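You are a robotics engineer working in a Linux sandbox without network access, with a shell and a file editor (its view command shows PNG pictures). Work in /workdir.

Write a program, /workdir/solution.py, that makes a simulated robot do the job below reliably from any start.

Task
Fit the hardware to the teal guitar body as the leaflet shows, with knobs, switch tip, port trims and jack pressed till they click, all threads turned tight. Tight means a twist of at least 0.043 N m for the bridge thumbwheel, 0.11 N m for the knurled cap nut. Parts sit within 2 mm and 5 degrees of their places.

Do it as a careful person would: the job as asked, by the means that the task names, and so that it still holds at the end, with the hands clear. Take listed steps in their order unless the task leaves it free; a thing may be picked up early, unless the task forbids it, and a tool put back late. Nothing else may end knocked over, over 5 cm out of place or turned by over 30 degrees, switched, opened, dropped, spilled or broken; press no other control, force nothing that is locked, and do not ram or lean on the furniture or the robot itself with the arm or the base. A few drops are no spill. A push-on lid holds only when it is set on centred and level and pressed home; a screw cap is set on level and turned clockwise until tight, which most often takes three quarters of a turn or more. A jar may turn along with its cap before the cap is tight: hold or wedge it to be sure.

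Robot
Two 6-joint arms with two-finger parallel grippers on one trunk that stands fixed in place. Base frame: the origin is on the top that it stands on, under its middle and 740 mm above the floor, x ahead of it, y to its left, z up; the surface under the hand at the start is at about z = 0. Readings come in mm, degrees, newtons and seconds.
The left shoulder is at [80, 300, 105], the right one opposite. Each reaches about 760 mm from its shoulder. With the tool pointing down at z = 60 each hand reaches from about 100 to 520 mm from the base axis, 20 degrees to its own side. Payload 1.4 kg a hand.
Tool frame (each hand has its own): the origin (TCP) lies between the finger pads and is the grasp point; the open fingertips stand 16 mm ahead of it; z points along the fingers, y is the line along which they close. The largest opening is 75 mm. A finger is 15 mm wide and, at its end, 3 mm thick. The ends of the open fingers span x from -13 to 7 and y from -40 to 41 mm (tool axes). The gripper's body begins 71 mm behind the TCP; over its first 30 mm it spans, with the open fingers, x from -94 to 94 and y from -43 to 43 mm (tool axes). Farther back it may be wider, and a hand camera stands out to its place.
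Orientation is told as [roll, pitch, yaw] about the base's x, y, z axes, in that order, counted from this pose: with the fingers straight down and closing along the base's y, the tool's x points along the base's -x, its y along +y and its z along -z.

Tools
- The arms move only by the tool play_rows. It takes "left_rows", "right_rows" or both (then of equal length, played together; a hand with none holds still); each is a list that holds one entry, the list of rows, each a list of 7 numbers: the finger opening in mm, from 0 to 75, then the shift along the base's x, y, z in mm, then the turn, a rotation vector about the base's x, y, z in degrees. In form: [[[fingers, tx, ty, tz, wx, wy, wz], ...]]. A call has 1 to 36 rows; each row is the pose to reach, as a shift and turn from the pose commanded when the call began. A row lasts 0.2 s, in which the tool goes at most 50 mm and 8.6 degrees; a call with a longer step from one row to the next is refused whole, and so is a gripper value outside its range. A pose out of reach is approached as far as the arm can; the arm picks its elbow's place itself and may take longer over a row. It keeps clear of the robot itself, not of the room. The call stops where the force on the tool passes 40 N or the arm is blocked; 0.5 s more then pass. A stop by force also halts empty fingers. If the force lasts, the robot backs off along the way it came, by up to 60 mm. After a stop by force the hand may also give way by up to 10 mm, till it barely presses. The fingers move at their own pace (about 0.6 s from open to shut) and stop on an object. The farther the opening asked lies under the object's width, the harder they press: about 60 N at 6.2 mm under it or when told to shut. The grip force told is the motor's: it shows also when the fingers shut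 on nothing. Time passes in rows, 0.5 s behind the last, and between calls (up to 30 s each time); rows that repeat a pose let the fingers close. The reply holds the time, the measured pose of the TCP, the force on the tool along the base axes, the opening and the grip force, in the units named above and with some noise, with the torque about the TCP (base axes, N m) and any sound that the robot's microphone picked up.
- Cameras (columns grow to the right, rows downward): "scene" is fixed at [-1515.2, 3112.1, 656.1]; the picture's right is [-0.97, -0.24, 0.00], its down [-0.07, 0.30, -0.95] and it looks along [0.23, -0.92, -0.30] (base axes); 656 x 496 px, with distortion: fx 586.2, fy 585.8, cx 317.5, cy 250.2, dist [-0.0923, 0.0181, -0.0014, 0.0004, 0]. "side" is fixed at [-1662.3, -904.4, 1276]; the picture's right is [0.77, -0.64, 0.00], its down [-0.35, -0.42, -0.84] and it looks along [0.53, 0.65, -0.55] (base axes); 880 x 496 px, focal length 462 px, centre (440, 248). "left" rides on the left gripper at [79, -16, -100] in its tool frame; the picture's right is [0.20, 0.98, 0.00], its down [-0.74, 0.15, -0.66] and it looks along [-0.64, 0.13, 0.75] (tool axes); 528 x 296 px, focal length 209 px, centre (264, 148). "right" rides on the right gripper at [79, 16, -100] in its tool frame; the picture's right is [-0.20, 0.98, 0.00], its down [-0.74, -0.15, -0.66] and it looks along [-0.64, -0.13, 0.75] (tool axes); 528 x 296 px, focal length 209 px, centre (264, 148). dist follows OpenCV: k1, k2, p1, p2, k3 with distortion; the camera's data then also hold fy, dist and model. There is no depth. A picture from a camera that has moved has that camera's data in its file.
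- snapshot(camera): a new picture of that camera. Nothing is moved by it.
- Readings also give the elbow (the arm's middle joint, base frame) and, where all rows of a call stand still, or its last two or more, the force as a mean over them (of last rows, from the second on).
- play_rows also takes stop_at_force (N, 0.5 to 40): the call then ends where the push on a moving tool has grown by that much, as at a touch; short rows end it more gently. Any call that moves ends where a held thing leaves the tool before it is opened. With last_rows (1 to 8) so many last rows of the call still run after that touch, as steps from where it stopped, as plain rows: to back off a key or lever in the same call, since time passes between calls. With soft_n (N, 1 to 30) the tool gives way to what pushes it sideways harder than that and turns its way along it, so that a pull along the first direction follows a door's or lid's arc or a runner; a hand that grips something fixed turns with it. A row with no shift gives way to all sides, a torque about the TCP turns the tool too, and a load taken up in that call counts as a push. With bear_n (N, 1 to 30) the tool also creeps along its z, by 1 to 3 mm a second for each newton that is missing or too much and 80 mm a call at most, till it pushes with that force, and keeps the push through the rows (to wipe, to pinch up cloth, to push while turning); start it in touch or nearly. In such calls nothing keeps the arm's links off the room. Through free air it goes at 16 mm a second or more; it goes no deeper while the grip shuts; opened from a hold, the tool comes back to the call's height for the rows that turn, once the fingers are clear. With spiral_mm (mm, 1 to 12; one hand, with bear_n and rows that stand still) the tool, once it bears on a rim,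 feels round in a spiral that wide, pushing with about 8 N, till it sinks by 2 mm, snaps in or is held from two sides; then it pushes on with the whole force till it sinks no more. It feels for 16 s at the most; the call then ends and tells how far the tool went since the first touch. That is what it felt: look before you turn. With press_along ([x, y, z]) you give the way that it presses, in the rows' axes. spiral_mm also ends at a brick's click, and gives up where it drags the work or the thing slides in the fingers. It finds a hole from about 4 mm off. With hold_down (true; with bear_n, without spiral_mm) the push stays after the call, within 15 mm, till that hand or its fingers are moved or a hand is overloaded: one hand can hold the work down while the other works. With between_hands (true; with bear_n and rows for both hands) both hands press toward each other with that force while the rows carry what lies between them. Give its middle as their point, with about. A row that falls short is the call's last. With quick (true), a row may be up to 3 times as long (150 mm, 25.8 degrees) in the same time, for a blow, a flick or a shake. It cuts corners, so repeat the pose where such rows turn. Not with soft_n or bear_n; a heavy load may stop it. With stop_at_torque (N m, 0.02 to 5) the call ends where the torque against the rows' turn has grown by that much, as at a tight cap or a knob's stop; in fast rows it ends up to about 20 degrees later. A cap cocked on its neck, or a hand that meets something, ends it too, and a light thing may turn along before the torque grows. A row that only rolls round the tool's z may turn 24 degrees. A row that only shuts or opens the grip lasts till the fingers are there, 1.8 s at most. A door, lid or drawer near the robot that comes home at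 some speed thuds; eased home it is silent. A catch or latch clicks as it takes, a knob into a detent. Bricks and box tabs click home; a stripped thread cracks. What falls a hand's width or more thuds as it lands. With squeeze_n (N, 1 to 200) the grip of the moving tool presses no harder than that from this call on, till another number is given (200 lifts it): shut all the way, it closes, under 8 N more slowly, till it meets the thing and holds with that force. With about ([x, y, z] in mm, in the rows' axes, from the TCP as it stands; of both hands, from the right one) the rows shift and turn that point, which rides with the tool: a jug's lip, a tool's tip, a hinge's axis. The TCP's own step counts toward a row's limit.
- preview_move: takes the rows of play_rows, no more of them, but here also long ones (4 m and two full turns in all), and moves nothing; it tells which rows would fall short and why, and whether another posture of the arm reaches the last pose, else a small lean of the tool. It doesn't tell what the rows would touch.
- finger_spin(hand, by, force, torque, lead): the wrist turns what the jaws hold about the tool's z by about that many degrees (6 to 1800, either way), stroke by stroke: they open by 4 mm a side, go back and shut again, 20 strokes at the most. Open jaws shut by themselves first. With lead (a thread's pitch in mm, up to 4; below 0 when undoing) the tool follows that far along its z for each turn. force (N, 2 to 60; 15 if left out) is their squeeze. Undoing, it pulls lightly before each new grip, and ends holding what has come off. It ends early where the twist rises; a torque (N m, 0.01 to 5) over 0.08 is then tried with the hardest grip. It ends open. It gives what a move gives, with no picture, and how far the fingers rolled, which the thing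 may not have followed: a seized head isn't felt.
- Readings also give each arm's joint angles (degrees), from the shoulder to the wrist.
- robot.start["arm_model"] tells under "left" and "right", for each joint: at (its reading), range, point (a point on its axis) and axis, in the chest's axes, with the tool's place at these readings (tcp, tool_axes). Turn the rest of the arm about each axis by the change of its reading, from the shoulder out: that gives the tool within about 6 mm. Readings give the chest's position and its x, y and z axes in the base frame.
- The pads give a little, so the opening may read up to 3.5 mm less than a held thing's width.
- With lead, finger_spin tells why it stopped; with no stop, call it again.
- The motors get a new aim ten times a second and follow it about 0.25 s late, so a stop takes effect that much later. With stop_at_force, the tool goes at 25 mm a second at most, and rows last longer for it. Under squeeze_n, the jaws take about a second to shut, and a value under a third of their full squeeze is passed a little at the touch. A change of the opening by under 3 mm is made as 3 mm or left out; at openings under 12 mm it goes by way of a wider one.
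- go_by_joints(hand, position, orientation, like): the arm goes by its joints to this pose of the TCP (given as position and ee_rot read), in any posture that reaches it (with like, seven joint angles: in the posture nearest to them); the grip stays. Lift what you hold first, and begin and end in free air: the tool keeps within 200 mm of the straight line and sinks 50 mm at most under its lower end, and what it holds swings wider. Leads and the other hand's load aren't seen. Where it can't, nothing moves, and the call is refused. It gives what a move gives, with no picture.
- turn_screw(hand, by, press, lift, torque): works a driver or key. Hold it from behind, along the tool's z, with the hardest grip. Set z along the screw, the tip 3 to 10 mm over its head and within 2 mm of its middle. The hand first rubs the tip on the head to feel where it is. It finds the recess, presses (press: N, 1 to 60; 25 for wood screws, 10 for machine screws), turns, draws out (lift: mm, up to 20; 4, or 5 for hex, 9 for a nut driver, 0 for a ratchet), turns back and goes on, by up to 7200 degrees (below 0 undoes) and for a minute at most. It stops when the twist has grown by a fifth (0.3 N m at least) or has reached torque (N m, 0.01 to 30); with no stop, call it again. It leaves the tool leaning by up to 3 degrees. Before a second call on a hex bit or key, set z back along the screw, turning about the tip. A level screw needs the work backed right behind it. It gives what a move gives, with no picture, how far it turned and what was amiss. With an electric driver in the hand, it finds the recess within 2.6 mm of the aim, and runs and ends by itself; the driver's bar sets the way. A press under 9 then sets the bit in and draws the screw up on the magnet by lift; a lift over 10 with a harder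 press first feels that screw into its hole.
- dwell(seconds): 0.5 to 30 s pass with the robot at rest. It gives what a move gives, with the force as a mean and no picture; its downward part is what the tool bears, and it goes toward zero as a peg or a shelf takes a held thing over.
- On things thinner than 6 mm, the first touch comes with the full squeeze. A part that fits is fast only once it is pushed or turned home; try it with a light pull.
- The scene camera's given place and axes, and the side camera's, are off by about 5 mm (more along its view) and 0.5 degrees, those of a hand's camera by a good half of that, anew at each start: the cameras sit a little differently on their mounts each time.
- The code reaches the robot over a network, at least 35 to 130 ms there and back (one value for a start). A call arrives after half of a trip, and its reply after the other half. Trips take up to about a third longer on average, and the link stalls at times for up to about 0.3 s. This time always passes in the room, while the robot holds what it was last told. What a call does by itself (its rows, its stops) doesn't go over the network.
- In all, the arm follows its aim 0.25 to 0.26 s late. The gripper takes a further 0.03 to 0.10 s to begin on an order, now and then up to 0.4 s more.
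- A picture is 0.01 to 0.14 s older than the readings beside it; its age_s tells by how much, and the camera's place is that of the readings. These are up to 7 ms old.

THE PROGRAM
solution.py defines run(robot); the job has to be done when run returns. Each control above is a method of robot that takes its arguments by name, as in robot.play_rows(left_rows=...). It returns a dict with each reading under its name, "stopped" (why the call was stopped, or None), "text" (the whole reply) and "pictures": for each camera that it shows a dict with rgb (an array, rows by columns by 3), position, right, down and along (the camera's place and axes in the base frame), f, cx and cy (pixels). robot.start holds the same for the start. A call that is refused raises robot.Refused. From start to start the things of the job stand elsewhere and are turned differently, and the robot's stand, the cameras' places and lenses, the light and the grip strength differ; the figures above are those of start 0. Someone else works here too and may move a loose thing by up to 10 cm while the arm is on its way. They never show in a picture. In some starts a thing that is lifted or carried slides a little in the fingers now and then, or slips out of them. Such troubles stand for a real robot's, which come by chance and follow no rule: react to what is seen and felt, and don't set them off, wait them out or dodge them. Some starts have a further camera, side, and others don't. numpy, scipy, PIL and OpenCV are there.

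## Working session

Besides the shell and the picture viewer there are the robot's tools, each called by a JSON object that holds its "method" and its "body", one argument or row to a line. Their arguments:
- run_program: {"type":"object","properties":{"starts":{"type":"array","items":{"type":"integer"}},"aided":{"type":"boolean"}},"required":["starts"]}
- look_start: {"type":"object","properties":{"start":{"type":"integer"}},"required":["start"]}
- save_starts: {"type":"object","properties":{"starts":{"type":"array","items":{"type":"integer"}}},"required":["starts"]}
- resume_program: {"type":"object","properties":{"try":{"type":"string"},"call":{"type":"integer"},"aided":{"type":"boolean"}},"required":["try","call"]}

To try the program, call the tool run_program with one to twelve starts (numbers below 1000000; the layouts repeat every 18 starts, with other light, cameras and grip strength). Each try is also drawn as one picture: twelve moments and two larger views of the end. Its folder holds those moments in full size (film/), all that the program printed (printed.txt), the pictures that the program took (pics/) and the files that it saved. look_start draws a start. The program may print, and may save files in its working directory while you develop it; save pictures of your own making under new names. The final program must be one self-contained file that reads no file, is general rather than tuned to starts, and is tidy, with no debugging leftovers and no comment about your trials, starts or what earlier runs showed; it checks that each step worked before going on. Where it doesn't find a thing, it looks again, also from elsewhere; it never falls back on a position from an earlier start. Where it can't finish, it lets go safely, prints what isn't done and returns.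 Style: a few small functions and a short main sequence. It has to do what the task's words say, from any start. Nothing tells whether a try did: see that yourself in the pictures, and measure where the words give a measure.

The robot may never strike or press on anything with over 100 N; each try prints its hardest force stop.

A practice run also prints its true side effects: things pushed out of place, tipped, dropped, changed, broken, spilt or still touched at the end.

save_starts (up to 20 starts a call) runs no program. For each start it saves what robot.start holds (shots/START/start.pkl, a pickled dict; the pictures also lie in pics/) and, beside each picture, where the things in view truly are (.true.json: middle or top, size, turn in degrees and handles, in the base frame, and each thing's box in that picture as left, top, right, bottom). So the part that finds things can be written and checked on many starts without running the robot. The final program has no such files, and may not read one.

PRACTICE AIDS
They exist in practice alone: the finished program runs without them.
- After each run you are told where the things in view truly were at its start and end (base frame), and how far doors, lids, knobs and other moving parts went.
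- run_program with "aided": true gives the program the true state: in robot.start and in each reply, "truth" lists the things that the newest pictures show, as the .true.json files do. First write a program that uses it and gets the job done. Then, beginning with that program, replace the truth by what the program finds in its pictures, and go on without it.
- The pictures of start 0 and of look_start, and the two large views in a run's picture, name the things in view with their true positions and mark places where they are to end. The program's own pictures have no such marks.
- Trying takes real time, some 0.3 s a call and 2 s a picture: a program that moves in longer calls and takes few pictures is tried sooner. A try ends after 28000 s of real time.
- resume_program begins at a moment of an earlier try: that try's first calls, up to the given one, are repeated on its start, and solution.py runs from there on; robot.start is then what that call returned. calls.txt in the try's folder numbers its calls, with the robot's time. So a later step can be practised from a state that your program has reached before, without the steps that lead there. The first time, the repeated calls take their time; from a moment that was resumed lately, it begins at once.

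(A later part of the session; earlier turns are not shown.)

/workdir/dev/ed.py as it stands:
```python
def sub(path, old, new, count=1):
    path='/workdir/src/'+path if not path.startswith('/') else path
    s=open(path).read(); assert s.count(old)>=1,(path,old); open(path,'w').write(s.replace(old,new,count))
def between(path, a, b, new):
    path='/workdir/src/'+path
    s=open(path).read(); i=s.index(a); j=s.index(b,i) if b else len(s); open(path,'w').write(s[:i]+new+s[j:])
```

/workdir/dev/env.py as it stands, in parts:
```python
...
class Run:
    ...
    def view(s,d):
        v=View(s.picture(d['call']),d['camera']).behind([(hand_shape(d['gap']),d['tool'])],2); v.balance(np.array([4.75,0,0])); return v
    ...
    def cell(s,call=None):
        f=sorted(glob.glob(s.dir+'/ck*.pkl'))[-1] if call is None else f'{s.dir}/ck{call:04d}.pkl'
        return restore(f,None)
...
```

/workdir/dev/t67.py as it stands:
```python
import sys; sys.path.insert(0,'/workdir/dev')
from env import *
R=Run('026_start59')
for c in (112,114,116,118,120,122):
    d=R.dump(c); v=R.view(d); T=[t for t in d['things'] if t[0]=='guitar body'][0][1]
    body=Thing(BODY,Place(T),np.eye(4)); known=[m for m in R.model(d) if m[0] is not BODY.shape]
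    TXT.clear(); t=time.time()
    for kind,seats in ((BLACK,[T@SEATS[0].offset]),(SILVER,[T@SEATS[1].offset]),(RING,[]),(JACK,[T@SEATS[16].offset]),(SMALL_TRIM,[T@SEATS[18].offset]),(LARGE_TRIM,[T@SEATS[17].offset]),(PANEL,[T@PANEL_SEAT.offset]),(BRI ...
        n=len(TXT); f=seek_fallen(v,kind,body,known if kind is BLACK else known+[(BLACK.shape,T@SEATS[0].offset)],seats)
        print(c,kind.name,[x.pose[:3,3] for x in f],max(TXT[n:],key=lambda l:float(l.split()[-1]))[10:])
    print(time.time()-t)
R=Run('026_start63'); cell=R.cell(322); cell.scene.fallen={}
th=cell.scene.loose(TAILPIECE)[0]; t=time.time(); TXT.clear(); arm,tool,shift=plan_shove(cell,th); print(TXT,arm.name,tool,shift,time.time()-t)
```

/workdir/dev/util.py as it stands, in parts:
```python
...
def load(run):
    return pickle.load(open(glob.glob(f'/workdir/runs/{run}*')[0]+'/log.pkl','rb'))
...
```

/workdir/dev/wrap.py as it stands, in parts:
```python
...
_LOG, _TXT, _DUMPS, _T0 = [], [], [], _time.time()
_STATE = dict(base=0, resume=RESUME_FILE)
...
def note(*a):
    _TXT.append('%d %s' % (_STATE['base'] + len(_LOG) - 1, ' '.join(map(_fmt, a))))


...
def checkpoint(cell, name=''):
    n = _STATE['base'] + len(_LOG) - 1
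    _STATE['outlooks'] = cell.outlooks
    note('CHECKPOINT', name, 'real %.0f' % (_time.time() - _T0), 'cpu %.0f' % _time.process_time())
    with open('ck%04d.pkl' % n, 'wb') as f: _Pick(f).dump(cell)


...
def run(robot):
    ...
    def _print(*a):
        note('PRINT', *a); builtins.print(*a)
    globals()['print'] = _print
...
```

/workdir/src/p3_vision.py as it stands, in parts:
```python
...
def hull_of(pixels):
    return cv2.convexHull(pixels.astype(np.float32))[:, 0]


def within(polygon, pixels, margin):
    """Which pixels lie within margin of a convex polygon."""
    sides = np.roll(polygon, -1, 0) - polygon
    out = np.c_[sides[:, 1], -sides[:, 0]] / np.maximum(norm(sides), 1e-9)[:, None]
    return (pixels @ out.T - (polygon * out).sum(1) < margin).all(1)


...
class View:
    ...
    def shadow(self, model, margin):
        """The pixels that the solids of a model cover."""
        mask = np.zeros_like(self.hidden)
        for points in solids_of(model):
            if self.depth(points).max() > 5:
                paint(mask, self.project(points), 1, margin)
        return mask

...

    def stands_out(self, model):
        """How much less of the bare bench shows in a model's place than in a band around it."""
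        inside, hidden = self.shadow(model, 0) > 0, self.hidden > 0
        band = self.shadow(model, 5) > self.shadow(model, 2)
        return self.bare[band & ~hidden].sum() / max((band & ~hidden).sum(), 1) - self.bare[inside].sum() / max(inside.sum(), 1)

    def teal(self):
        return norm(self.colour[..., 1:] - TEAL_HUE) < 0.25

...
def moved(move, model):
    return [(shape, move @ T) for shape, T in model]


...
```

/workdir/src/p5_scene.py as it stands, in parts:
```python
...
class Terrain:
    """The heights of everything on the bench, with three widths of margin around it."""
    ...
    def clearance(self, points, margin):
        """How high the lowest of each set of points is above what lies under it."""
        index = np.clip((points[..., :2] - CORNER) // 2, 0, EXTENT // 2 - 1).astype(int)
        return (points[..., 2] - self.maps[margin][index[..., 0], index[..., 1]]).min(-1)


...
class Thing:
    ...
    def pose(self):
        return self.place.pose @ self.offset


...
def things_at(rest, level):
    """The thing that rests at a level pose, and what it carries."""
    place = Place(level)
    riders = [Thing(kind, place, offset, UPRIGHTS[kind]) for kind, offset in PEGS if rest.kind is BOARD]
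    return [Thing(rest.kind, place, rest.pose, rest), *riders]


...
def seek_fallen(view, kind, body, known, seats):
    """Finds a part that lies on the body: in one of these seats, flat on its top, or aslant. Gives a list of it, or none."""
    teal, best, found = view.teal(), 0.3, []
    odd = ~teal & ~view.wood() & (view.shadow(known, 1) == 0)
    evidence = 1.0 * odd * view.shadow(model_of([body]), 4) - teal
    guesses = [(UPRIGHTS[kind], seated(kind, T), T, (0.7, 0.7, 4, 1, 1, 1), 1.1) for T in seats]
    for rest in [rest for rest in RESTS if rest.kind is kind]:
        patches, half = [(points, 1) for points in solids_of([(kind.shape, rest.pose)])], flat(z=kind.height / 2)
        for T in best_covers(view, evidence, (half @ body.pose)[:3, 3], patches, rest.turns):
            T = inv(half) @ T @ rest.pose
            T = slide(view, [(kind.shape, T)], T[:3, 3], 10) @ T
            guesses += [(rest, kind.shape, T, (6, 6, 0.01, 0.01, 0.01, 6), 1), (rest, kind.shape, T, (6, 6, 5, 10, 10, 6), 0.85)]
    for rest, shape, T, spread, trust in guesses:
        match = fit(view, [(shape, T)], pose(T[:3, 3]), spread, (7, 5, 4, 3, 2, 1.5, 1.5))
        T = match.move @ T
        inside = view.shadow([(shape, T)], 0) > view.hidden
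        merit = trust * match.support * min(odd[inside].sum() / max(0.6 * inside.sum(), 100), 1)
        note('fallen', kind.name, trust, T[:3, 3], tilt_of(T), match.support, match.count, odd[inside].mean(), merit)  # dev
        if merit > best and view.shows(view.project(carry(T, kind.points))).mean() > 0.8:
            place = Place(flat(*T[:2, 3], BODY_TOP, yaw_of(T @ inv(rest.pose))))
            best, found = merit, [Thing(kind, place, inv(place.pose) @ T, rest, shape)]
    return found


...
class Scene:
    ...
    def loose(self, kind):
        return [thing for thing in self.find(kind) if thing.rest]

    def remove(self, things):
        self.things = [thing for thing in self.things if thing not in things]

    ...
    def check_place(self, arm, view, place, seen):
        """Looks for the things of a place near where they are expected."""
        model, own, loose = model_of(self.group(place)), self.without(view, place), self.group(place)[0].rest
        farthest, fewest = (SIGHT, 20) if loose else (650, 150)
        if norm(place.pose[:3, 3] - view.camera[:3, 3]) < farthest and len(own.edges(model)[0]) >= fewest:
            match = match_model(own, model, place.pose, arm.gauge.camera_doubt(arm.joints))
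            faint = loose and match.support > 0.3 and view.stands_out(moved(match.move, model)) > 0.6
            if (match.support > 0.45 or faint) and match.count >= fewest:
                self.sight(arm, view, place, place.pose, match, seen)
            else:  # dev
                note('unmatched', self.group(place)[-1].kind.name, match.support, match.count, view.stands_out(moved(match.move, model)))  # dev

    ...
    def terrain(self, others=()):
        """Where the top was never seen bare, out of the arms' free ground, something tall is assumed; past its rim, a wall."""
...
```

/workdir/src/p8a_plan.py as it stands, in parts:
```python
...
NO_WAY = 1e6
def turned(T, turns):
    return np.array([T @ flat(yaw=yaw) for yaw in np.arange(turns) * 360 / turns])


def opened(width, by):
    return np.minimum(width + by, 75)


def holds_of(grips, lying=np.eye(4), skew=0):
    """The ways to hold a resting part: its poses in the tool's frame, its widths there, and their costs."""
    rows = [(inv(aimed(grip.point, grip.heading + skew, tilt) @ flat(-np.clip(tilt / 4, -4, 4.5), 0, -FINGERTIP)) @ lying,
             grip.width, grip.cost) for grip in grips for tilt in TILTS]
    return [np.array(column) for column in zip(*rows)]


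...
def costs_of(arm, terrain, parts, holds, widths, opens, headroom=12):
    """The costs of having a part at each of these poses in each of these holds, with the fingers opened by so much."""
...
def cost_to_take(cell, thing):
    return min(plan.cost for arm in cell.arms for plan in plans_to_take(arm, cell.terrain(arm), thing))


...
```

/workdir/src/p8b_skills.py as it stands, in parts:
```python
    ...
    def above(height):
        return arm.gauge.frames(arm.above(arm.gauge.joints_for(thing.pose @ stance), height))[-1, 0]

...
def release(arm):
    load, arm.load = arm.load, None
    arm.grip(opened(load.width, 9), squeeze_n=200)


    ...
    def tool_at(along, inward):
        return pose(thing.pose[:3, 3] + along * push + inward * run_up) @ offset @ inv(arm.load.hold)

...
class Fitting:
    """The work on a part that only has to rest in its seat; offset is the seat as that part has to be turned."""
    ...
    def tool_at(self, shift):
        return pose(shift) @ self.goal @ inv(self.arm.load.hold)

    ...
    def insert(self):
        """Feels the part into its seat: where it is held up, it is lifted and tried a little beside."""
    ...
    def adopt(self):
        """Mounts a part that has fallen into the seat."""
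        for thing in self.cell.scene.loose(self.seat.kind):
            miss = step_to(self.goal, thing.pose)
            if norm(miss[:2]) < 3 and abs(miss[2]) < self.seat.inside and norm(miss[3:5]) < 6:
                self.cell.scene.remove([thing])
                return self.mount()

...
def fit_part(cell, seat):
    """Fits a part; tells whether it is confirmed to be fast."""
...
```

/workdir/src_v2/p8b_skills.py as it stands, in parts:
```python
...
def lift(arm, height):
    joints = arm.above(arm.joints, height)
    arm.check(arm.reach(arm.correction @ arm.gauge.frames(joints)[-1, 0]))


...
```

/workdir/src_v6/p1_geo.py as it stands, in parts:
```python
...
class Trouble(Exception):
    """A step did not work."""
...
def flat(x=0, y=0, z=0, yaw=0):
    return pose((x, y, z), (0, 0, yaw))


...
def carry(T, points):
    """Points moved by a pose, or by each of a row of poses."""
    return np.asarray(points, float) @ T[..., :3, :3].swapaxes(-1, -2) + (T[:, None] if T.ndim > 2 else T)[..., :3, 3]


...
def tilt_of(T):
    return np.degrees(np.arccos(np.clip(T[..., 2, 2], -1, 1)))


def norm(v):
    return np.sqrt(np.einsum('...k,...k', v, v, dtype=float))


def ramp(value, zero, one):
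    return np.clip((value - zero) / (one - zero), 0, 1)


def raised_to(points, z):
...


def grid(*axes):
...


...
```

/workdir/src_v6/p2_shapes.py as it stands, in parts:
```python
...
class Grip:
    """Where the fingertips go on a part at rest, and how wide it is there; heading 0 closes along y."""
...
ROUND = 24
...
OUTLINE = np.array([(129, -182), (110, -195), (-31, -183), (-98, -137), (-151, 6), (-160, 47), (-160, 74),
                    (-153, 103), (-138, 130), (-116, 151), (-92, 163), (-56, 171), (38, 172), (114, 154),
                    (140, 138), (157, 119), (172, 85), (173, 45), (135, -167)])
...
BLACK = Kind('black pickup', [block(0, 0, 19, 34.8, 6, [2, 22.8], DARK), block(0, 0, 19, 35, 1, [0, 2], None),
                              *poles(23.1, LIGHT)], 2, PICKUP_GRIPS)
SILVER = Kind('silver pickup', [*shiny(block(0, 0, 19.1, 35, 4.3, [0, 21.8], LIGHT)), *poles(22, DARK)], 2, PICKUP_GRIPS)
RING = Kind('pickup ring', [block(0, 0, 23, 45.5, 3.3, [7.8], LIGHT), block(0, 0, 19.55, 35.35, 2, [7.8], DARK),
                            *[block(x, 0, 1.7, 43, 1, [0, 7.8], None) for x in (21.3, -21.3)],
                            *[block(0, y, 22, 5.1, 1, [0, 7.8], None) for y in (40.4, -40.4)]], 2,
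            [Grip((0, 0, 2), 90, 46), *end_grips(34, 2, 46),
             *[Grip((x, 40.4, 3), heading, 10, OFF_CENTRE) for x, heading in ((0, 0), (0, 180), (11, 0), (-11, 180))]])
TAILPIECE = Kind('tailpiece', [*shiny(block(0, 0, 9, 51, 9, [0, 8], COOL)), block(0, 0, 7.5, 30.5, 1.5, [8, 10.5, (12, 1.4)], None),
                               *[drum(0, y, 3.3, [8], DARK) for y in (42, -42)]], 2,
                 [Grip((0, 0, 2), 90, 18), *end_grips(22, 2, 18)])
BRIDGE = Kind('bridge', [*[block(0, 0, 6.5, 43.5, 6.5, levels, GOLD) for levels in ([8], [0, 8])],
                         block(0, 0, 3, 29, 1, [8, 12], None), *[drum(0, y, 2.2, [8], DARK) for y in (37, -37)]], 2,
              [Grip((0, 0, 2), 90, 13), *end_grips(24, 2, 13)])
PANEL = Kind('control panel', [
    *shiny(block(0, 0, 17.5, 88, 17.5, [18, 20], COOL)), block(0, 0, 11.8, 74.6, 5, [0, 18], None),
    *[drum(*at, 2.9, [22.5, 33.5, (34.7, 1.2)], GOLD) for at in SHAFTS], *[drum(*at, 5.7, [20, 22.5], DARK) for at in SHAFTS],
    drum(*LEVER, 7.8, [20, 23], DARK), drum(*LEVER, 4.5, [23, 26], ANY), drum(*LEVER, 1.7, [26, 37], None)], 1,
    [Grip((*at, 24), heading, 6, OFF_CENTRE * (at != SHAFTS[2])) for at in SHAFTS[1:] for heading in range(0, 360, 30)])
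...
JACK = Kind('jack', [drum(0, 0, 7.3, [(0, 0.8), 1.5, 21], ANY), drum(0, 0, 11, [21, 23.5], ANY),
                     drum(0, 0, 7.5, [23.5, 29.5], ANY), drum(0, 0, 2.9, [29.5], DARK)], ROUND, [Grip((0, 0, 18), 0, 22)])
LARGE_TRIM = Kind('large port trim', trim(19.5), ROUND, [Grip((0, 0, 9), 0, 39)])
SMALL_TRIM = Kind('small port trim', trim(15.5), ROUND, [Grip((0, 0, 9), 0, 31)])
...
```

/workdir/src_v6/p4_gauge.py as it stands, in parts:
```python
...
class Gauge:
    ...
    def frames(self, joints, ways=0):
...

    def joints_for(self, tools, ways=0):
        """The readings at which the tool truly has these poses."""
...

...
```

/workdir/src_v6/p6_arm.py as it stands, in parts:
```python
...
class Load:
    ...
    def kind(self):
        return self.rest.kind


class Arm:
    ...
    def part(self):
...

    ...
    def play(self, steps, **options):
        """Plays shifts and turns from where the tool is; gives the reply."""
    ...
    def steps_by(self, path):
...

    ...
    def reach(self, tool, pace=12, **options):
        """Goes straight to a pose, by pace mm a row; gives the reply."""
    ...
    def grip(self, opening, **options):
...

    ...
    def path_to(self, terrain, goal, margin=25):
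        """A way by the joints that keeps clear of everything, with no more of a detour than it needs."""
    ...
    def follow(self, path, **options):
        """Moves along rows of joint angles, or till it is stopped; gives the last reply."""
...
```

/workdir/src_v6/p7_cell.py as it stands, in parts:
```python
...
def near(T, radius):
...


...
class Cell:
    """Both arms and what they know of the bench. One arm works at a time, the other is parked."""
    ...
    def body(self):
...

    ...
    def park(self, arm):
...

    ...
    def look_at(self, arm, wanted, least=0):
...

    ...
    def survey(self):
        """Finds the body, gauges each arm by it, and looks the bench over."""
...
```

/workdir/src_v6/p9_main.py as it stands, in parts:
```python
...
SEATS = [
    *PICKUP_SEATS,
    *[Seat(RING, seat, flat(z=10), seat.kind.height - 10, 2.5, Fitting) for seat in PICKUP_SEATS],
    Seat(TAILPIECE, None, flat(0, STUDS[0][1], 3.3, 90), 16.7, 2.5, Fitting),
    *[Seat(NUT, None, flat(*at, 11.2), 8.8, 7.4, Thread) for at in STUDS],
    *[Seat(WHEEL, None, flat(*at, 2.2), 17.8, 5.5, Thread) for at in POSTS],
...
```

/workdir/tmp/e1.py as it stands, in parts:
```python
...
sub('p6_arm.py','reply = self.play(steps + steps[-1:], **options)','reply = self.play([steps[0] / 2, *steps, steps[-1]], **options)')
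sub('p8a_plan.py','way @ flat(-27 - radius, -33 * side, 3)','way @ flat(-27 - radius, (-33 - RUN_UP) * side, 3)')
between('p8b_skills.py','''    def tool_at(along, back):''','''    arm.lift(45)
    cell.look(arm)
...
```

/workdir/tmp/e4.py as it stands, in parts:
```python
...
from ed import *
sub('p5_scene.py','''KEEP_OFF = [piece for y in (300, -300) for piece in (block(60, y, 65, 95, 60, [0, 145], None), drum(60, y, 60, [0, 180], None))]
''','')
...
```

```bash
cd /workdir && python3 - <<'E'
import sys; sys.path.insert(0,'/workdir/dev')
from ed import *
between('p3_vision.py','    def stands_out(','    def teal(','''    def stands_out(self, model, plain):
        """How much less of a plain ground shows in a model's place than in a band around it."""
        inside = self.shadow(model, 0) > self.hidden
        band = self.shadow(model, 5) > self.shadow(model, 2) | self.hidden
        return plain[band].sum() / max(band.sum(), 1) - plain[inside].sum() / max(inside.sum(), 1)

''')
sub('p5_scene.py','view.stands_out(moved(match.move, model)) > 0.6','view.stands_out(moved(match.move, model), view.bare) > 0.6')
sub('p5_scene.py','view.stands_out(moved(match.move, model)))  # dev','view.stands_out(moved(match.move, model), view.bare))  # dev')
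sub('p5_scene.py','''        inside = view.shadow([(shape, T)], 0) > view.hidden
        merit = trust * match.support * min(odd[inside].sum() / max(0.6 * inside.sum(), 100), 1)
        note('fallen', kind.name, trust, T[:3, 3], tilt_of(T), match.support, match.count, odd[inside].mean(), merit)  # dev
''','''        merit = trust * match.support * ramp(view.stands_out([(shape, T)], ~odd), 0, 0.6) * ramp(match.count, 0, 70)
        note('fallen', kind.name, trust, T[:3, 3], tilt_of(T), match.support, match.count, view.stands_out([(shape, T)], ~odd), merit)  # dev
''')
E
git diff --stat 2>/dev/null; grep -n "inside, hidden" src_v6/p3_vision.py; python3 dev/t67.py 2>&1 | awk '$NF>0.2' | cut -c1-170; cat > dev/t68.py <<'E'
import sys; sys.path.insert(0,'/workdir/dev')
from env import *
R=Run('026_start63'); cell=R.cell(322); cell.scene.fallen={}
thing=cell.scene.loose(TAILPIECE)[0]
holds, widths, _ = holds_of([Grip((0, 0, 2), heading, 0) for heading in range(0, 360, 30)])
before, level, options = {arm: cell.terrain(arm) for arm in cell.arms}, thing.place.pose, [(NO_WAY,)]
cell.scene.remove([thing])
after = {arm: cell.terrain(arm) for arm in cell.arms}
for way in turned(level, min(max(thing.rest.turns, 4), 12)):
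    outline = carry(inv(way) @ thing.pose, thing.kind.points)
    for length in (30, 55, 80):
        lane = grid(np.arange(0, outline[:, 0].max() + length, 4), np.linspace(-0.4, 0.4, 5) * outline[:, 1].max(), [1])
        tips = np.array([way @ flat(outline[:, 0].min() - 10 + along) for along in np.linspace(0, length + 6, 5)])
        onward = cost_to_take(cell, *things_at(thing.rest, pose(length * way[:3, 0]) @ level))
        arm=cell.arms[0]
        print(way[:3,0],length,after[cell.arms[0]].clearance(carry(way, lane), Terrain.NARROW),onward,costs_of(arm, before[arm], tips[:1], holds, widths, [0]).min(),costs_of(arm, after[arm], tips, holds, widths, [0]).min(1))
E
python3 dev/t68.py
```

```text
134:        inside, hidden = self.shadow(model, 0) > 0, self.hidden > 0
112 black pickup [array([337.89, 213.06,  29.21])] black pickup 1.10 [337.9 213.1 29.2] 0.40 0.90 234 0.89 0.99
1.8423113822937012
114 black pickup [] black pickup 1.10 [339.0 213.3 27.9] 0.50 0.89 53 0.87 0.74
1.666283130645752
116 black pickup [array([338.2, 212.9,  29.7])] black pickup 1.10 [338.2 212.9 29.7] 1.00 0.94 271 0.95 1.03
1.7545809745788574
118 black pickup [] black pickup 1.10 [338.8 213.1 27.5] 0.25 0.90 52 0.85 0.73
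1.996814489364624
120 black pickup [array([339.04, 214.16,  30.52])] black pickup 1.10 [339.0 214.2 30.5] 0.90 0.76 256 0.55 0.77
2.038525342941284
122 jack [] jack 1 [364.9 64.3 37.9] 0.00 0.38 66 0.39 0.23
1.6449391841888428
['-1 SHOVE tailpiece 430.0 ([-35.2 7.52 -0.00])'] left [[ -0.21  -0.98   0.   434.46]
 [ -0.98   0.21  -0.   281.29]
 [  0.    -0.    -1.    18.13]
 [  0.     0.     0.     1.  ]] [-35.21   7.52  -0.  ] 1.696150541305542
[ 0.21  0.98 -0.  ] 30 1.1270459634576842 2.9167775971540208e-05 1000000.0 [1000000. 1000000.       0.       0.       0.]
[ 0.21  0.98 -0.  ] 55 1.1270355961205885 2.9167775971540208e-05 1000000.0 [1000000. 1000000.       0.       0.       0.]
[ 0.21  0.98 -0.  ] 80 -18.440853314901922 1000000.0 1000000.0 [1000000.       0.       0.       0.       0.]
[-0.98  0.21 -0.  ] 30 1.1269621575532203 1000000.0 2.9167775971540208e-05 [0. 0. 0. 0. 0.]
[-0.98  0.21 -0.  ] 55 -16.735012239839094 135.12010718373702 2.9167775971540208e-05 [0. 0. 0. 0. 0.]
[-0.98  0.21 -0.  ] 80 -16.735012239839094 16.111802162036323 2.9167775971540208e-05 [0. 0. 0. 0. 0.]
[-0.21 -0.98  0.  ] 30 -36.856196497074315 1000000.0 2.9167775971540208e-05 [      0.       0.       0. 1000000. 1000000.]
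[-0.21 -0.98  0.  ] 55 -36.856196497074315 1000000.0 2.9167775971540208e-05 [      0.       0. 1000000. 1000000. 1000000.]
[-0.21 -0.98  0.  ] 80 -36.856196497074315 1000000.0 2.9167775971540208e-05 [      0.       0. 1000000. 1000000. 1000000.]
[ 0.98 -0.21  0.  ] 30 1.1270934351499224 1000000.0 2.9167775971540208e-05 [0. 0. 0. 0. 0.]
[ 0.98 -0.21  0.  ] 55 1.1270934351499224 1000000.0 2.9167775971540208e-05 [0. 0. 0. 0. 0.]
[ 0.98 -0.21  0.  ] 80 1.1270934351499224 1000000.0 2.9167775971540208e-05 [0. 0. 0. 0. 0.]
```

```bash
cd /workdir && python3 - <<'E'
import sys; sys.path.insert(0,'/workdir/dev')
from ed import *
between('p8a_plan.py','    for way in turned(level, min(','            onward =','''    for way in turned(level, ROUND):
        outline = raised_to(carry(inv(way) @ thing.pose, thing.kind.points)[:, :2], 1)
        back = outline[outline[:, 0] < outline[:, 0].min() + 1.5].mean(0)
        for length in (30, 55, 80):
            lane = 0.85 * outline[::3] + grid(np.arange(10, length + 1, 5), [0], [0])[:, None]
            if after[cell.arms[0]].clearance(carry(way, lane), Terrain.NARROW).min() < 0:
                break
            tips = np.array([way @ flat(back[0] - 10 + along, back[1]) for along in np.linspace(0, length + 6, 5)])
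''')
sub('p8b_skills.py','abs(miss[2]) < self.seat.inside and','abs(miss[2]) < self.seat.inside + 2 and')
E
python3 dev/t67.py 2>&1 | tail -4
cat > dev/x6.py <<'E'
import random as _rnd
_LARGE = [BLACK, SILVER, RING, TAILPIECE, BRIDGE, PANEL, JACK, LARGE_TRIM, SMALL_TRIM]
_DONE, _R = set(), _rnd.Random()
_arrive = Fitting.arrive


def _truth(tag, kind, where):
    names = {'black pickup': 'black pickup', 'silver pickup': 'silver pickup', 'bridge': 'gold bridge'}
    for n, k, r in _LOG[::-1][:30]:
        ts = [t for t in r.get('truth') or [] if names.get(kind.name, kind.name) in t['name'] and 'centre' in t and norm(np.subtract(t['centre'][:2], where[:2])) < 120]
        if ts: return note('TRUTH', tag, kind.name, [(t['centre'], t.get('tilt'), t.get('yaw')) for t in ts])


def _inject(self):
    if self.seat in _DONE or self.seat.kind not in _LARGE: return _arrive(self)
    _DONE.add(self.seat)
    arm, cell = self.arm, self.cell
    if _R.random() < 0.35:
        _arrive(self)
        arm.reach(self.tool_at((_R.uniform(-2.5, 2.5), _R.uniform(-2.5, 2.5), self.seat.entry + _R.uniform(3, 22))))
        steps, mode = [np.zeros(6)] * 3, 'seat'
    else:
        for other in cell.arms:
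            if other is not arm: cell.park(other)
        cell.parked.discard(arm); arm.correction = np.eye(4)
        path = arm.path_to(cell.terrain(arm), arm.above(arm.gauge.joints_for(self.tool_at((0, 0, self.seat.entry))), 30))
        xy = carry(inv(cell.body.pose), (arm.gauge.frames(path)[-1] @ arm.load.hold)[:, :3, 3])[:, :2]
        inside = within(hull_of(OUTLINE), xy, 25)
        s = np.r_[0, np.cumsum(norm(np.diff(xy, axis=0)))]
        at = _R.uniform(s[inside.argmax()], s[-1] - 10)
        k = max(int(np.searchsorted(s, at - 15)), 3)
        arm.follow(path[:k + 1])
        steps, mode = arm.steps_by(path[np.searchsorted(s, s[k] + np.array([8, 20, 32])).clip(0, 79)]), 'way'
        steps = [st * min(1, 7 * (i + 1) / max(norm(st[3:]), 1e-6), 30 * (i + 1) / max(norm(st[:3]), 1e-6)) for i, st in enumerate(steps)]
    note('DROP', self.seat.kind.name, mode, carry(inv(cell.body.pose), arm.part[:3, 3]), arm.part[:3, 3])
    _STATE['drop'] = self.seat.kind, arm.part[:3, 3]
    arm.opening = opened(arm.load.width, 7)
    arm.play(steps, squeeze_n=200)
    arm.play([(0, 0, 12, 0, 0, 0), (0, 0, 25, 0, 0, 0)])
    arm.grip(0)
    raise Trouble('injected slip')


Fitting.arrive = _inject
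_recover = recover


def recover(cell, trouble, seats=()):
    _recover(cell, trouble, seats)
    if 'injected' in str(trouble):
        kind, where = _STATE['drop']
        _truth('after', kind, where)
        note('FOUND', [(t.pose @ (0, 0, kind.height / 2, 1), tilt_of(t.pose)) for t in cell.scene.loose(kind)])


def trial(robot):
    cell = Cell(robot)
    cell.survey()
    checkpoint(cell, 'survey')
    resumed(cell)


def resumed(cell):
    cell.scene.__dict__.setdefault('fallen', {})
    _R.seed(round(float(cell.body.pose[1, 3]), 3))
    for k, seat in enumerate(SEATS):
        if seat in cell.fitted or seat.host and seat.host not in cell.fitted or seat.kind not in _LARGE: continue
        try:
            if not fit_part(cell, seat): print('unconfirmed', seat.kind.name)
        except Trouble as t:
            print('FAILED', t)
            for arm in cell.arms:
                if arm.load:
                    arm.lift(40); cell.park(arm); release(arm)
        checkpoint(cell, seat.kind.name)
    arm = cell.arms[0]
    for _ in range(2): cell.look_at(arm, near(cell.body.pose, 130))
    for arm in cell.arms: cell.park(arm)
E
sed -i "s/note('PRINT', \*a); builtins.print(\*a)/note('PRINT', *a); 'Mishap' in str(a) or builtins.print(*a)/" dev/wrap.py
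python3 build.py dev dev/x6.py
```

```text
['-1 SHOVE tailpiece 30.0 ([30.2 19.6 0.00])'] left [[  0.05  -1.     0.   318.33]
 [ -1.    -0.05  -0.   292.83]
 [  0.    -0.    -1.    18.13]
 [  0.     0.     0.     1.  ]] [30.21 19.57  0.  ] 7.746669292449951
2453 lines 120296 bytes
```

{"method": "run_program", "body": {
  "starts": [73,74,75,76,77,78,79,80],
  "aided": true
}}

```text
start 73: the program ran to its end; ended at 2205 s after 1210 calls; force stops 0; side effects: none; picture: runs/027_start73/film.png
truly, at the start (base frame, mm): open black pickup middle [245.0, -358.0, 12.0], turned 2.0 degrees; pickup ring middle [96.0, -457.0, 4.0], turned 33.0 degrees; pickup ring middle [448.0, -609.0, 4.0], turned -15.0 degrees; silver tailpiece middle [427.0, 125.0, 6.0], turned -77.0 degrees; control panel middle [511.0, 212.0, 18.0], turned 9.0 degrees; black knob middle [439.0, 414.0, 9.0], turned -47.0 degrees; black knob middle [552.0, 320.0, 9.0], turned 91.0 degrees; bridge thumbwheel middle [265.0, -505.0, 23.0], turned -90.0 degrees; knurled cap nut middle [345.0, -505.0, 27.0], turned -90.0 degrees; bridge thumbwheel middle [305.0, -505.0, 23.0], turned -90.0 degrees; knurled cap nut middle [385.0, -505.0, 27.0], turned -90.0 degrees; amber switch tip middle [425.0, -505.0, 29.0], turned -90.0 degrees; small port trim middle [485.0, 300.0, 8.0], turned 49.0 degrees; large port trim middle [314.0, 173.0, 8.0], turned -172.0 degrees; small port trim middle [341.0, 230.0, 8.0], turned 87.0 degrees; peg board middle [365.0, -505.0, 13.0], turned -90.0 degrees
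truly, at the end (base frame, mm): open black pickup middle [352.0, -88.0, 40.0], turned 90.0 degrees; covered silver pickup middle [399.0, -281.0, 34.0], turned -116.0 degrees; pickup ring middle [351.0, -87.0, 42.0], turned 90.0 degrees; gold bridge middle [352.0, -43.0, 46.0], turned -90.0 degrees; silver tailpiece middle [352.0, 12.0, 44.0], turned 90.0 degrees; control panel middle [464.0, 125.0, 17.0], turned -54.0 degrees; bridge thumbwheel middle [265.0, -505.0, 23.0], turned -90.0 degrees; knurled cap nut middle [345.0, -505.0, 27.0], turned -90.0 degrees; bridge thumbwheel middle [305.0, -505.0, 23.0], turned -90.0 degrees; knurled cap nut middle [385.0, -505.0, 27.0], turned -90.0 degrees; small port trim middle [445.0, -106.0, 34.0], turned -54.0 degrees; large port trim middle [389.0, 250.0, 17.0], turned 83.0 degrees; small port trim middle [416.0, -66.0, 52.0], turned -95.0 degrees; peg board middle [365.0, -505.0, 13.0], turned -90.0 degrees
FAILED no silver pickup was found
FAILED no control panel was found
FAILED no large port trim was found
FAILED the small port trim could not be fitted

start 74: the program ran to its end; ended at 2338 s after 1834 calls; force stops 0; side effects: none; picture: runs/027_start74/film.png
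truly, at the start (base frame, mm): open black pickup middle [283.0, -317.0, 12.0], turned 170.0 degrees; covered silver pickup middle [503.0, -266.0, 12.0], turned 168.0 degrees; pickup ring middle [152.0, -230.0, 4.0], turned 96.0 degrees; pickup ring middle [330.0, -474.0, 4.0], turned -129.0 degrees; gold bridge middle [124.0, 168.0, 6.0], turned -122.0 degrees; silver tailpiece middle [383.0, 272.0, 6.0], turned 90.0 degrees; control panel middle [565.0, 328.0, 18.0], turned -21.0 degrees; black knob middle [445.0, 533.0, 9.0], turned 73.0 degrees; black knob middle [459.0, 231.0, 9.0], turned -156.0 degrees; black knob middle [387.0, 498.0, 9.0], turned 96.0 degrees; bridge thumbwheel middle [359.0, -374.0, 23.0], turned -86.0 degrees; knurled cap nut middle [439.0, -368.0, 27.0], turned -86.0 degrees; bridge thumbwheel middle [399.0, -371.0, 23.0], turned -86.0 degrees; knurled cap nut middle [479.0, -365.0, 27.0], turned -86.0 degrees; amber switch tip middle [519.0, -362.0, 29.0], turned -86.0 degrees; jack socket middle [246.0, -416.0, 10.0], turned 71.0 degrees
truly, at the end (base frame, mm): open black pickup middle [353.0, 12.0, 40.0], turned 90.0 degrees; covered silver pickup middle [426.0, -312.0, 12.0], turned -177.0 degrees; pickup ring middle [152.0, -230.0, 4.0], turned 96.0 degrees; pickup ring middle [352.0, 12.0, 42.0], turned -90.0 degrees; gold bridge middle [253.0, 57.0, 45.0], turned 75.0 degrees; silver tailpiece middle [350.0, 112.0, 63.0], turned 90.0 degrees; control panel middle [565.0, 328.0, 18.0], turned -21.0 degrees; jack socket middle [215.0, 75.0, 31.0], turned -79.0 degrees; small port trim middle [445.0, -6.0, 34.0], turned -135.0 degrees; large port trim middle [460.0, 38.0, 34.0], turned -171.0 degrees; small port trim middle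 [468.0, 77.0, 35.0], turned -160.0 degrees
FAILED no silver pickup was found
FAILED the tailpiece could not be fitted
FAILED the bridge could not be fitted
FAILED the control panel could not be fitted
FAILED the small port trim could not be fitted

start 75: the program ran to its end; ended at 2151 s after 1214 calls; force stops 0; side effects: none; picture: runs/027_start75/film.png
truly, at the start (base frame, mm): open black pickup middle [160.0, -724.0, 12.0], turned 75.0 degrees; covered silver pickup middle [392.0, -541.0, 12.0], turned -177.0 degrees; pickup ring middle [196.0, -561.0, 4.0], turned -118.0 degrees; pickup ring middle [559.0, -597.0, 4.0], turned -76.0 degrees; gold bridge middle [291.0, -92.0, 6.0], turned 90.0 degrees; silver tailpiece middle [133.0, 73.0, 6.0], turned 129.0 degrees; control panel middle [363.0, -23.0, 18.0], turned 5.0 degrees; black knob middle [285.0, 168.0, 9.0], turned 126.0 degrees; black knob middle [415.0, 193.0, 9.0], turned 16.0 degrees; black knob middle [112.0, -19.0, 9.0], turned -145.0 degrees; black knob middle [483.0, 6.0, 9.0], turned 170.0 degrees; bridge thumbwheel middle [265.0, -705.0, 23.0], turned -90.0 degrees; knurled cap nut middle [345.0, -705.0, 27.0], turned -90.0 degrees; bridge thumbwheel middle [305.0, -705.0, 23.0], turned -90.0 degrees; knurled cap nut middle [385.0, -705.0, 27.0], turned -90.0 degrees; amber switch tip middle [425.0, -705.0, 29.0], turned -90.0 degrees
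truly, at the end (base frame, mm): open black pickup middle [352.0, -287.0, 40.0], turned 90.0 degrees; covered silver pickup middle [352.0, -372.0, 40.0], turned -90.0 degrees; pickup ring middle [338.0, -404.0, 49.0], turned -126.0 degrees; pickup ring middle [361.0, -366.0, 57.0], turned -82.0 degrees; gold bridge middle [352.0, -243.0, 46.0], turned -90.0 degrees; silver tailpiece middle [352.0, -188.0, 47.0], turned 90.0 degrees; control panel middle [326.0, -140.0, 62.0], turned -47.0 degrees; black knob middle [285.0, 168.0, 9.0], turned 126.0 degrees; black knob middle [415.0, 193.0, 9.0], turned 16.0 degrees; black knob middle [112.0, -19.0, 9.0], turned -145.0 degrees; black knob middle [483.0, 6.0, 9.0], turned 170.0 degrees; bridge thumbwheel middle [265.0, -705.0, 23.0], turned -90.0 degrees; knurled cap nut middle [345.0, -705.0, 27.0], turned -90.0 degrees; bridge thumbwheel middle [305.0, -705.0, 23.0], turned -90.0 degrees; knurled cap nut middle [385.0, -705.0, 27.0], turned -90.0 degrees; amber switch tip middle [425.0, -705.0, 29.0], turned -90.0 degrees
FAILED the pickup ring could not be fitted
FAILED the pickup ring could not be fitted
FAILED the control panel could not be fitted
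FAILED the jack could not be fitted
FAILED the large port trim could not be fitted
FAILED no small port trim was found

start 76: the program ran to its end; ended at 1272 s after 816 calls; force stops 0; side effects: none; picture: runs/027_start76/film.png
truly, at the start (base frame, mm): open black pickup middle [126.0, 13.0, 12.0], turned 39.0 degrees; covered silver pickup middle [419.0, -82.0, 12.0], turned -20.0 degrees; pickup ring middle [334.0, -302.0, 4.0], turned 64.0 degrees; pickup ring middle [564.0, -87.0, 4.0], turned -49.0 degrees; gold bridge middle [291.0, 486.0, 6.0], turned -60.0 degrees; silver tailpiece middle [322.0, 593.0, 6.0], turned -85.0 degrees; control panel middle [383.0, 758.0, 18.0], turned 28.0 degrees; black knob middle [463.0, 601.0, 9.0], turned -67.0 degrees; black knob middle [123.0, 553.0, 9.0], turned 37.0 degrees; black knob middle [427.0, 497.0, 9.0], turned 108.0 degrees; black knob middle [508.0, 450.0, 9.0], turned -48.0 degrees; knurled cap nut middle [362.0, -181.0, 27.0], turned -84.0 degrees; amber switch tip middle [401.0, -177.0, 29.0], turned -84.0 degrees; jack socket middle [423.0, -269.0, 10.0], turned -16.0 degrees; small port trim middle [182.0, 461.0, 8.0], turned -27.0 degrees; large port trim middle [555.0, 616.0, 8.0], turned -101.0 degrees
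truly, at the end (base frame, mm): open black pickup middle [352.0, 212.0, 40.0], turned 90.0 degrees; covered silver pickup middle [361.0, 40.0, 44.0], turned -83.0 degrees; pickup ring middle [352.0, 212.0, 42.0], turned -90.0 degrees; pickup ring middle [564.0, -87.0, 4.0], turned -49.0 degrees; gold bridge middle [352.0, 257.0, 46.0], turned -90.0 degrees; silver tailpiece middle [352.0, 313.0, 44.0], turned 90.0 degrees; control panel middle [344.0, 387.0, 54.0], turned -48.0 degrees; large port trim middle [460.0, 238.0, 34.0], turned 107.0 degrees; small port trim middle [445.0, 194.0, 34.0], turned 10.0 degrees
FAILED the silver pickup could not be fitted
FAILED no control panel was found

start 77: the program ran to its end; ended at 2825 s after 1335 calls; force stops 1, the hardest at 42 N; side effects: none; picture: runs/027_start77/film.png
truly, at the start (base frame, mm): open black pickup middle [646.0, -126.0, 12.0], turned 42.0 degrees; covered silver pickup middle [129.0, -44.0, 12.0], turned 44.0 degrees; pickup ring middle [311.0, -80.0, 4.0], turned -32.0 degrees; pickup ring middle [435.0, -126.0, 4.0], turned -126.0 degrees; gold bridge middle [553.0, 472.0, 6.0], turned -92.0 degrees; silver tailpiece middle [547.0, 641.0, 6.0], turned 76.0 degrees; control panel middle [405.0, 458.0, 18.0], turned -5.0 degrees; black knob middle [482.0, 528.0, 9.0], turned -166.0 degrees; amber switch tip middle [367.0, -236.0, 29.0], turned -91.0 degrees; jack socket middle [448.0, -316.0, 10.0], turned -32.0 degrees; large port trim middle [161.0, 551.0, 8.0], turned 29.0 degrees; teal guitar body middle [358.0, 201.0, 29.0], turned -90.0 degrees; peg board middle [307.0, -234.0, 13.0], turned -91.0 degrees; lid middle [615.0, -350.0, 88.0], turned -90.0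 degrees; biscuit tin middle [615.0, -350.0, 43.0], turned -90.0 degrees; hardware leaflet middle [639.0, 200.0, 133.0], turned -91.0 degrees
truly, at the end (base frame, mm): open black pickup middle [352.0, 212.0, 40.0], turned -90.0 degrees; covered silver pickup middle [351.0, 128.0, 45.0], turned -90.0 degrees; pickup ring middle [355.0, 212.0, 49.0], turned 89.0 degrees; gold bridge middle [449.0, 330.0, 44.0], turned 109.0 degrees; silver tailpiece middle [351.0, 351.0, 47.0], turned -89.0 degrees; control panel middle [424.0, 418.0, 17.0], turned -32.0 degrees; black knob middle [333.0, 630.0, 9.0], turned -38.0 degrees; black knob middle [237.0, 530.0, 9.0], turned -109.0 degrees; black knob middle [482.0, 528.0, 9.0], turned -166.0 degrees; jack socket middle [325.0, 179.0, 48.0], turned 82.0 degrees; small port trim middle [467.0, 277.0, 42.0], turned 61.0 degrees; large port trim middle [377.0, 399.0, 21.0], turned -160.0 degrees; small port trim middle [445.0, 194.0, 34.0], turned 169.0 degrees
FAILED the silver pickup could not be fitted
FAILED the pickup ring could not be fitted
FAILED no tailpiece was found
FAILED the bridge could not be fitted
FAILED no control panel was found
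FAILED no jack was found
FAILED no large port trim was found
FAILED the small port trim could not be fitted

start 78: the program ran to its end; ended at 3302 s after 1817 calls; force stops 0; side effects: none; picture: runs/027_start78/film.png
truly, at the start (base frame, mm): open black pickup middle [442.0, 55.0, 12.0], turned -175.0 degrees; covered silver pickup middle [103.0, -54.0, 12.0], turned -79.0 degrees; pickup ring middle [60.0, 140.0, 4.0], turned -89.0 degrees; pickup ring middle [234.0, -210.0, 4.0], turned 50.0 degrees; gold bridge middle [374.0, 675.0, 6.0], turned 3.0 degrees; silver tailpiece middle [445.0, 562.0, 6.0], turned -52.0 degrees; control panel middle [558.0, 806.0, 18.0], turned -11.0 degrees; black knob middle [303.0, 531.0, 9.0], turned -42.0 degrees; black knob middle [339.0, 595.0, 9.0], turned 16.0 degrees; amber switch tip middle [451.0, -42.0, 29.0], turned -93.0 degrees; jack socket middle [561.0, -6.0, 10.0], turned 159.0 degrees; large port trim middle [244.0, 749.0, 8.0], turned 170.0 degrees; small port trim middle [484.0, 640.0, 8.0], turned 129.0 degrees; teal guitar body middle [358.0, 301.0, 29.0], turned -90.0 degrees; lid middle [615.0, -250.0, 88.0], turned -90.0 degrees; hardware leaflet middle [644.0, 300.0, 133.0], turned -90.0 degrees
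truly, at the end (base frame, mm): open black pickup middle [353.0, 312.0, 40.0], turned -90.0 degrees; covered silver pickup middle [383.0, 87.0, 19.0], turned 32.0 degrees; pickup ring middle [60.0, 140.0, 4.0], turned -89.0 degrees; pickup ring middle [353.0, 312.0, 42.0], turned 91.0 degrees; gold bridge middle [341.0, 349.0, 45.0], turned 103.0 degrees; silver tailpiece middle [352.0, 412.0, 47.0], turned -90.0 degrees; control panel middle [566.0, 814.0, 18.0], turned -14.0 degrees; black knob middle [303.0, 531.0, 9.0], turned -42.0 degrees; black knob middle [339.0, 595.0, 9.0], turned 16.0 degrees; black knob middle [433.0, 780.0, 9.0], turned 6.0 degrees; amber switch tip middle [451.0, -42.0, 29.0], turned -93.0 degrees; jack socket middle [421.0, 162.0, 48.0], turned -82.0 degrees; small port trim middle [468.0, 377.0, 34.0], turned -43.0 degrees; large port trim middle [459.0, 338.0, 41.0], turned 102.0 degrees
FAILED no silver pickup was found
FAILED no tailpiece was found
unconfirmed bridge
FAILED the control panel could not be fitted
FAILED the jack could not be fitted
FAILED the large port trim could not be fitted
FAILED no small port trim was found

start 79: the program ran to its end; ended at 3095 s after 1525 calls; force stops 0; side effects: none; picture: runs/027_start79/film.png
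truly, at the start (base frame, mm): open black pickup middle [446.0, 18.0, 12.0], turned 89.0 degrees; covered silver pickup middle [601.0, -97.0, 12.0], turned -70.0 degrees; pickup ring middle [300.0, -225.0, 4.0], turned 8.0 degrees; pickup ring middle [127.0, 57.0, 4.0], turned 80.0 degrees; gold bridge middle [177.0, 517.0, 6.0], turned 77.0 degrees; silver tailpiece middle [532.0, 643.0, 6.0], turned 29.0 degrees; control panel middle [383.0, 575.0, 18.0], turned 40.0 degrees; black knob middle [527.0, 548.0, 9.0], turned -169.0 degrees; knurled cap nut middle [392.0, -91.0, 27.0], turned -85.0 degrees; amber switch tip middle [432.0, -88.0, 29.0], turned -85.0 degrees; jack socket middle [254.0, 14.0, 10.0], turned 121.0 degrees; large port trim middle [246.0, 740.0, 8.0], turned -40.0 degrees; small port trim middle [535.0, 781.0, 8.0], turned -84.0 degrees; teal guitar body middle [358.0, 301.0, 29.0], turned -90.0 degrees; lid middle [615.0, -250.0, 88.0], turned -90.0 degrees; hardware leaflet middle [644.0, 300.0, 133.0], turned -90.0 degrees
truly, at the end (base frame, mm): open black pickup middle [351.0, 312.0, 40.0], turned 90.0 degrees; covered silver pickup middle [352.0, 228.0, 40.0], turned -91.0 degrees; pickup ring middle [389.0, 131.0, 25.0], turned 30.0 degrees; pickup ring middle [352.0, 227.0, 42.0], turned -91.0 degrees; gold bridge middle [349.0, 369.0, 45.0], turned 90.0 degrees; silver tailpiece middle [356.0, 296.0, 57.0], turned -153.0 degrees; control panel middle [265.0, 385.0, 55.0], turned -74.0 degrees; jack socket middle [254.0, 331.0, 28.0], turned -125.0 degrees; small port trim middle [445.0, 294.0, 34.0], turned 78.0 degrees; large port trim middle [465.0, 386.0, 46.0], turned 60.0 degrees
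FAILED the pickup ring could not be fitted
FAILED no tailpiece was found
unconfirmed bridge
FAILED the control panel could not be fitted
FAILED the jack could not be fitted
FAILED no large port trim was found
FAILED the small port trim could not be fitted

start 80: the program ran to its end; ended at 1862 s after 1172 calls; force stops 0; side effects: none; picture: runs/027_start80/film.png
truly, at the start (base frame, mm): open black pickup middle [78.0, -455.0, 12.0], turned -148.0 degrees; covered silver pickup middle [257.0, -608.0, 12.0], turned -97.0 degrees; pickup ring middle [325.0, -809.0, 4.0], turned -132.0 degrees; pickup ring middle [450.0, -547.0, 4.0], turned 44.0 degrees; gold bridge middle [352.0, 235.0, 6.0], turned 102.0 degrees; silver tailpiece middle [525.0, 113.0, 6.0], turned 89.0 degrees; control panel middle [436.0, -79.0, 18.0], turned -1.0 degrees; black knob middle [513.0, 50.0, 9.0], turned -42.0 degrees; black knob middle [477.0, 166.0, 9.0], turned 2.0 degrees; jack socket middle [551.0, -669.0, 10.0], turned 150.0 degrees; large port trim middle [419.0, 66.0, 8.0], turned 164.0 degrees; teal guitar body middle [358.0, -299.0, 29.0], turned -90.0 degrees; hardware leaflet middle [642.0, -187.0, 133.0], turned -91.0 degrees; peg board middle [367.0, -693.0, 13.0], turned -86.0 degrees
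truly, at the end (base frame, mm): open black pickup middle [365.0, -318.0, 50.0], turned -70.0 degrees; covered silver pickup middle [334.0, -558.0, 19.0], turned 89.0 degrees; pickup ring middle [325.0, -809.0, 4.0], turned -132.0 degrees; pickup ring middle [450.0, -547.0, 4.0], turned 44.0 degrees; gold bridge middle [352.0, -243.0, 44.0], turned 90.0 degrees; silver tailpiece middle [352.0, -188.0, 47.0], turned 90.0 degrees; control panel middle [161.0, -508.0, 18.0], turned 120.0 degrees; black knob middle [72.0, -46.0, 9.0], turned 5.0 degrees; black knob middle [308.0, -36.0, 9.0], turned -113.0 degrees; jack socket middle [215.0, -225.0, 31.0], turned 30.0 degrees; small port trim middle [468.0, -223.0, 34.0], turned 66.0 degrees; large port trim middle [460.0, -262.0, 41.0], turned 135.0 degrees; small port trim middle [445.0, -306.0, 34.0], turned 129.0 degrees; peg board middle [367.0, -693.0, 13.0], turned -86.0 degrees
FAILED the black pickup could not be fitted
FAILED the silver pickup could not be fitted
FAILED the control panel could not be fitted
FAILED the large port trim could not be fitted
```

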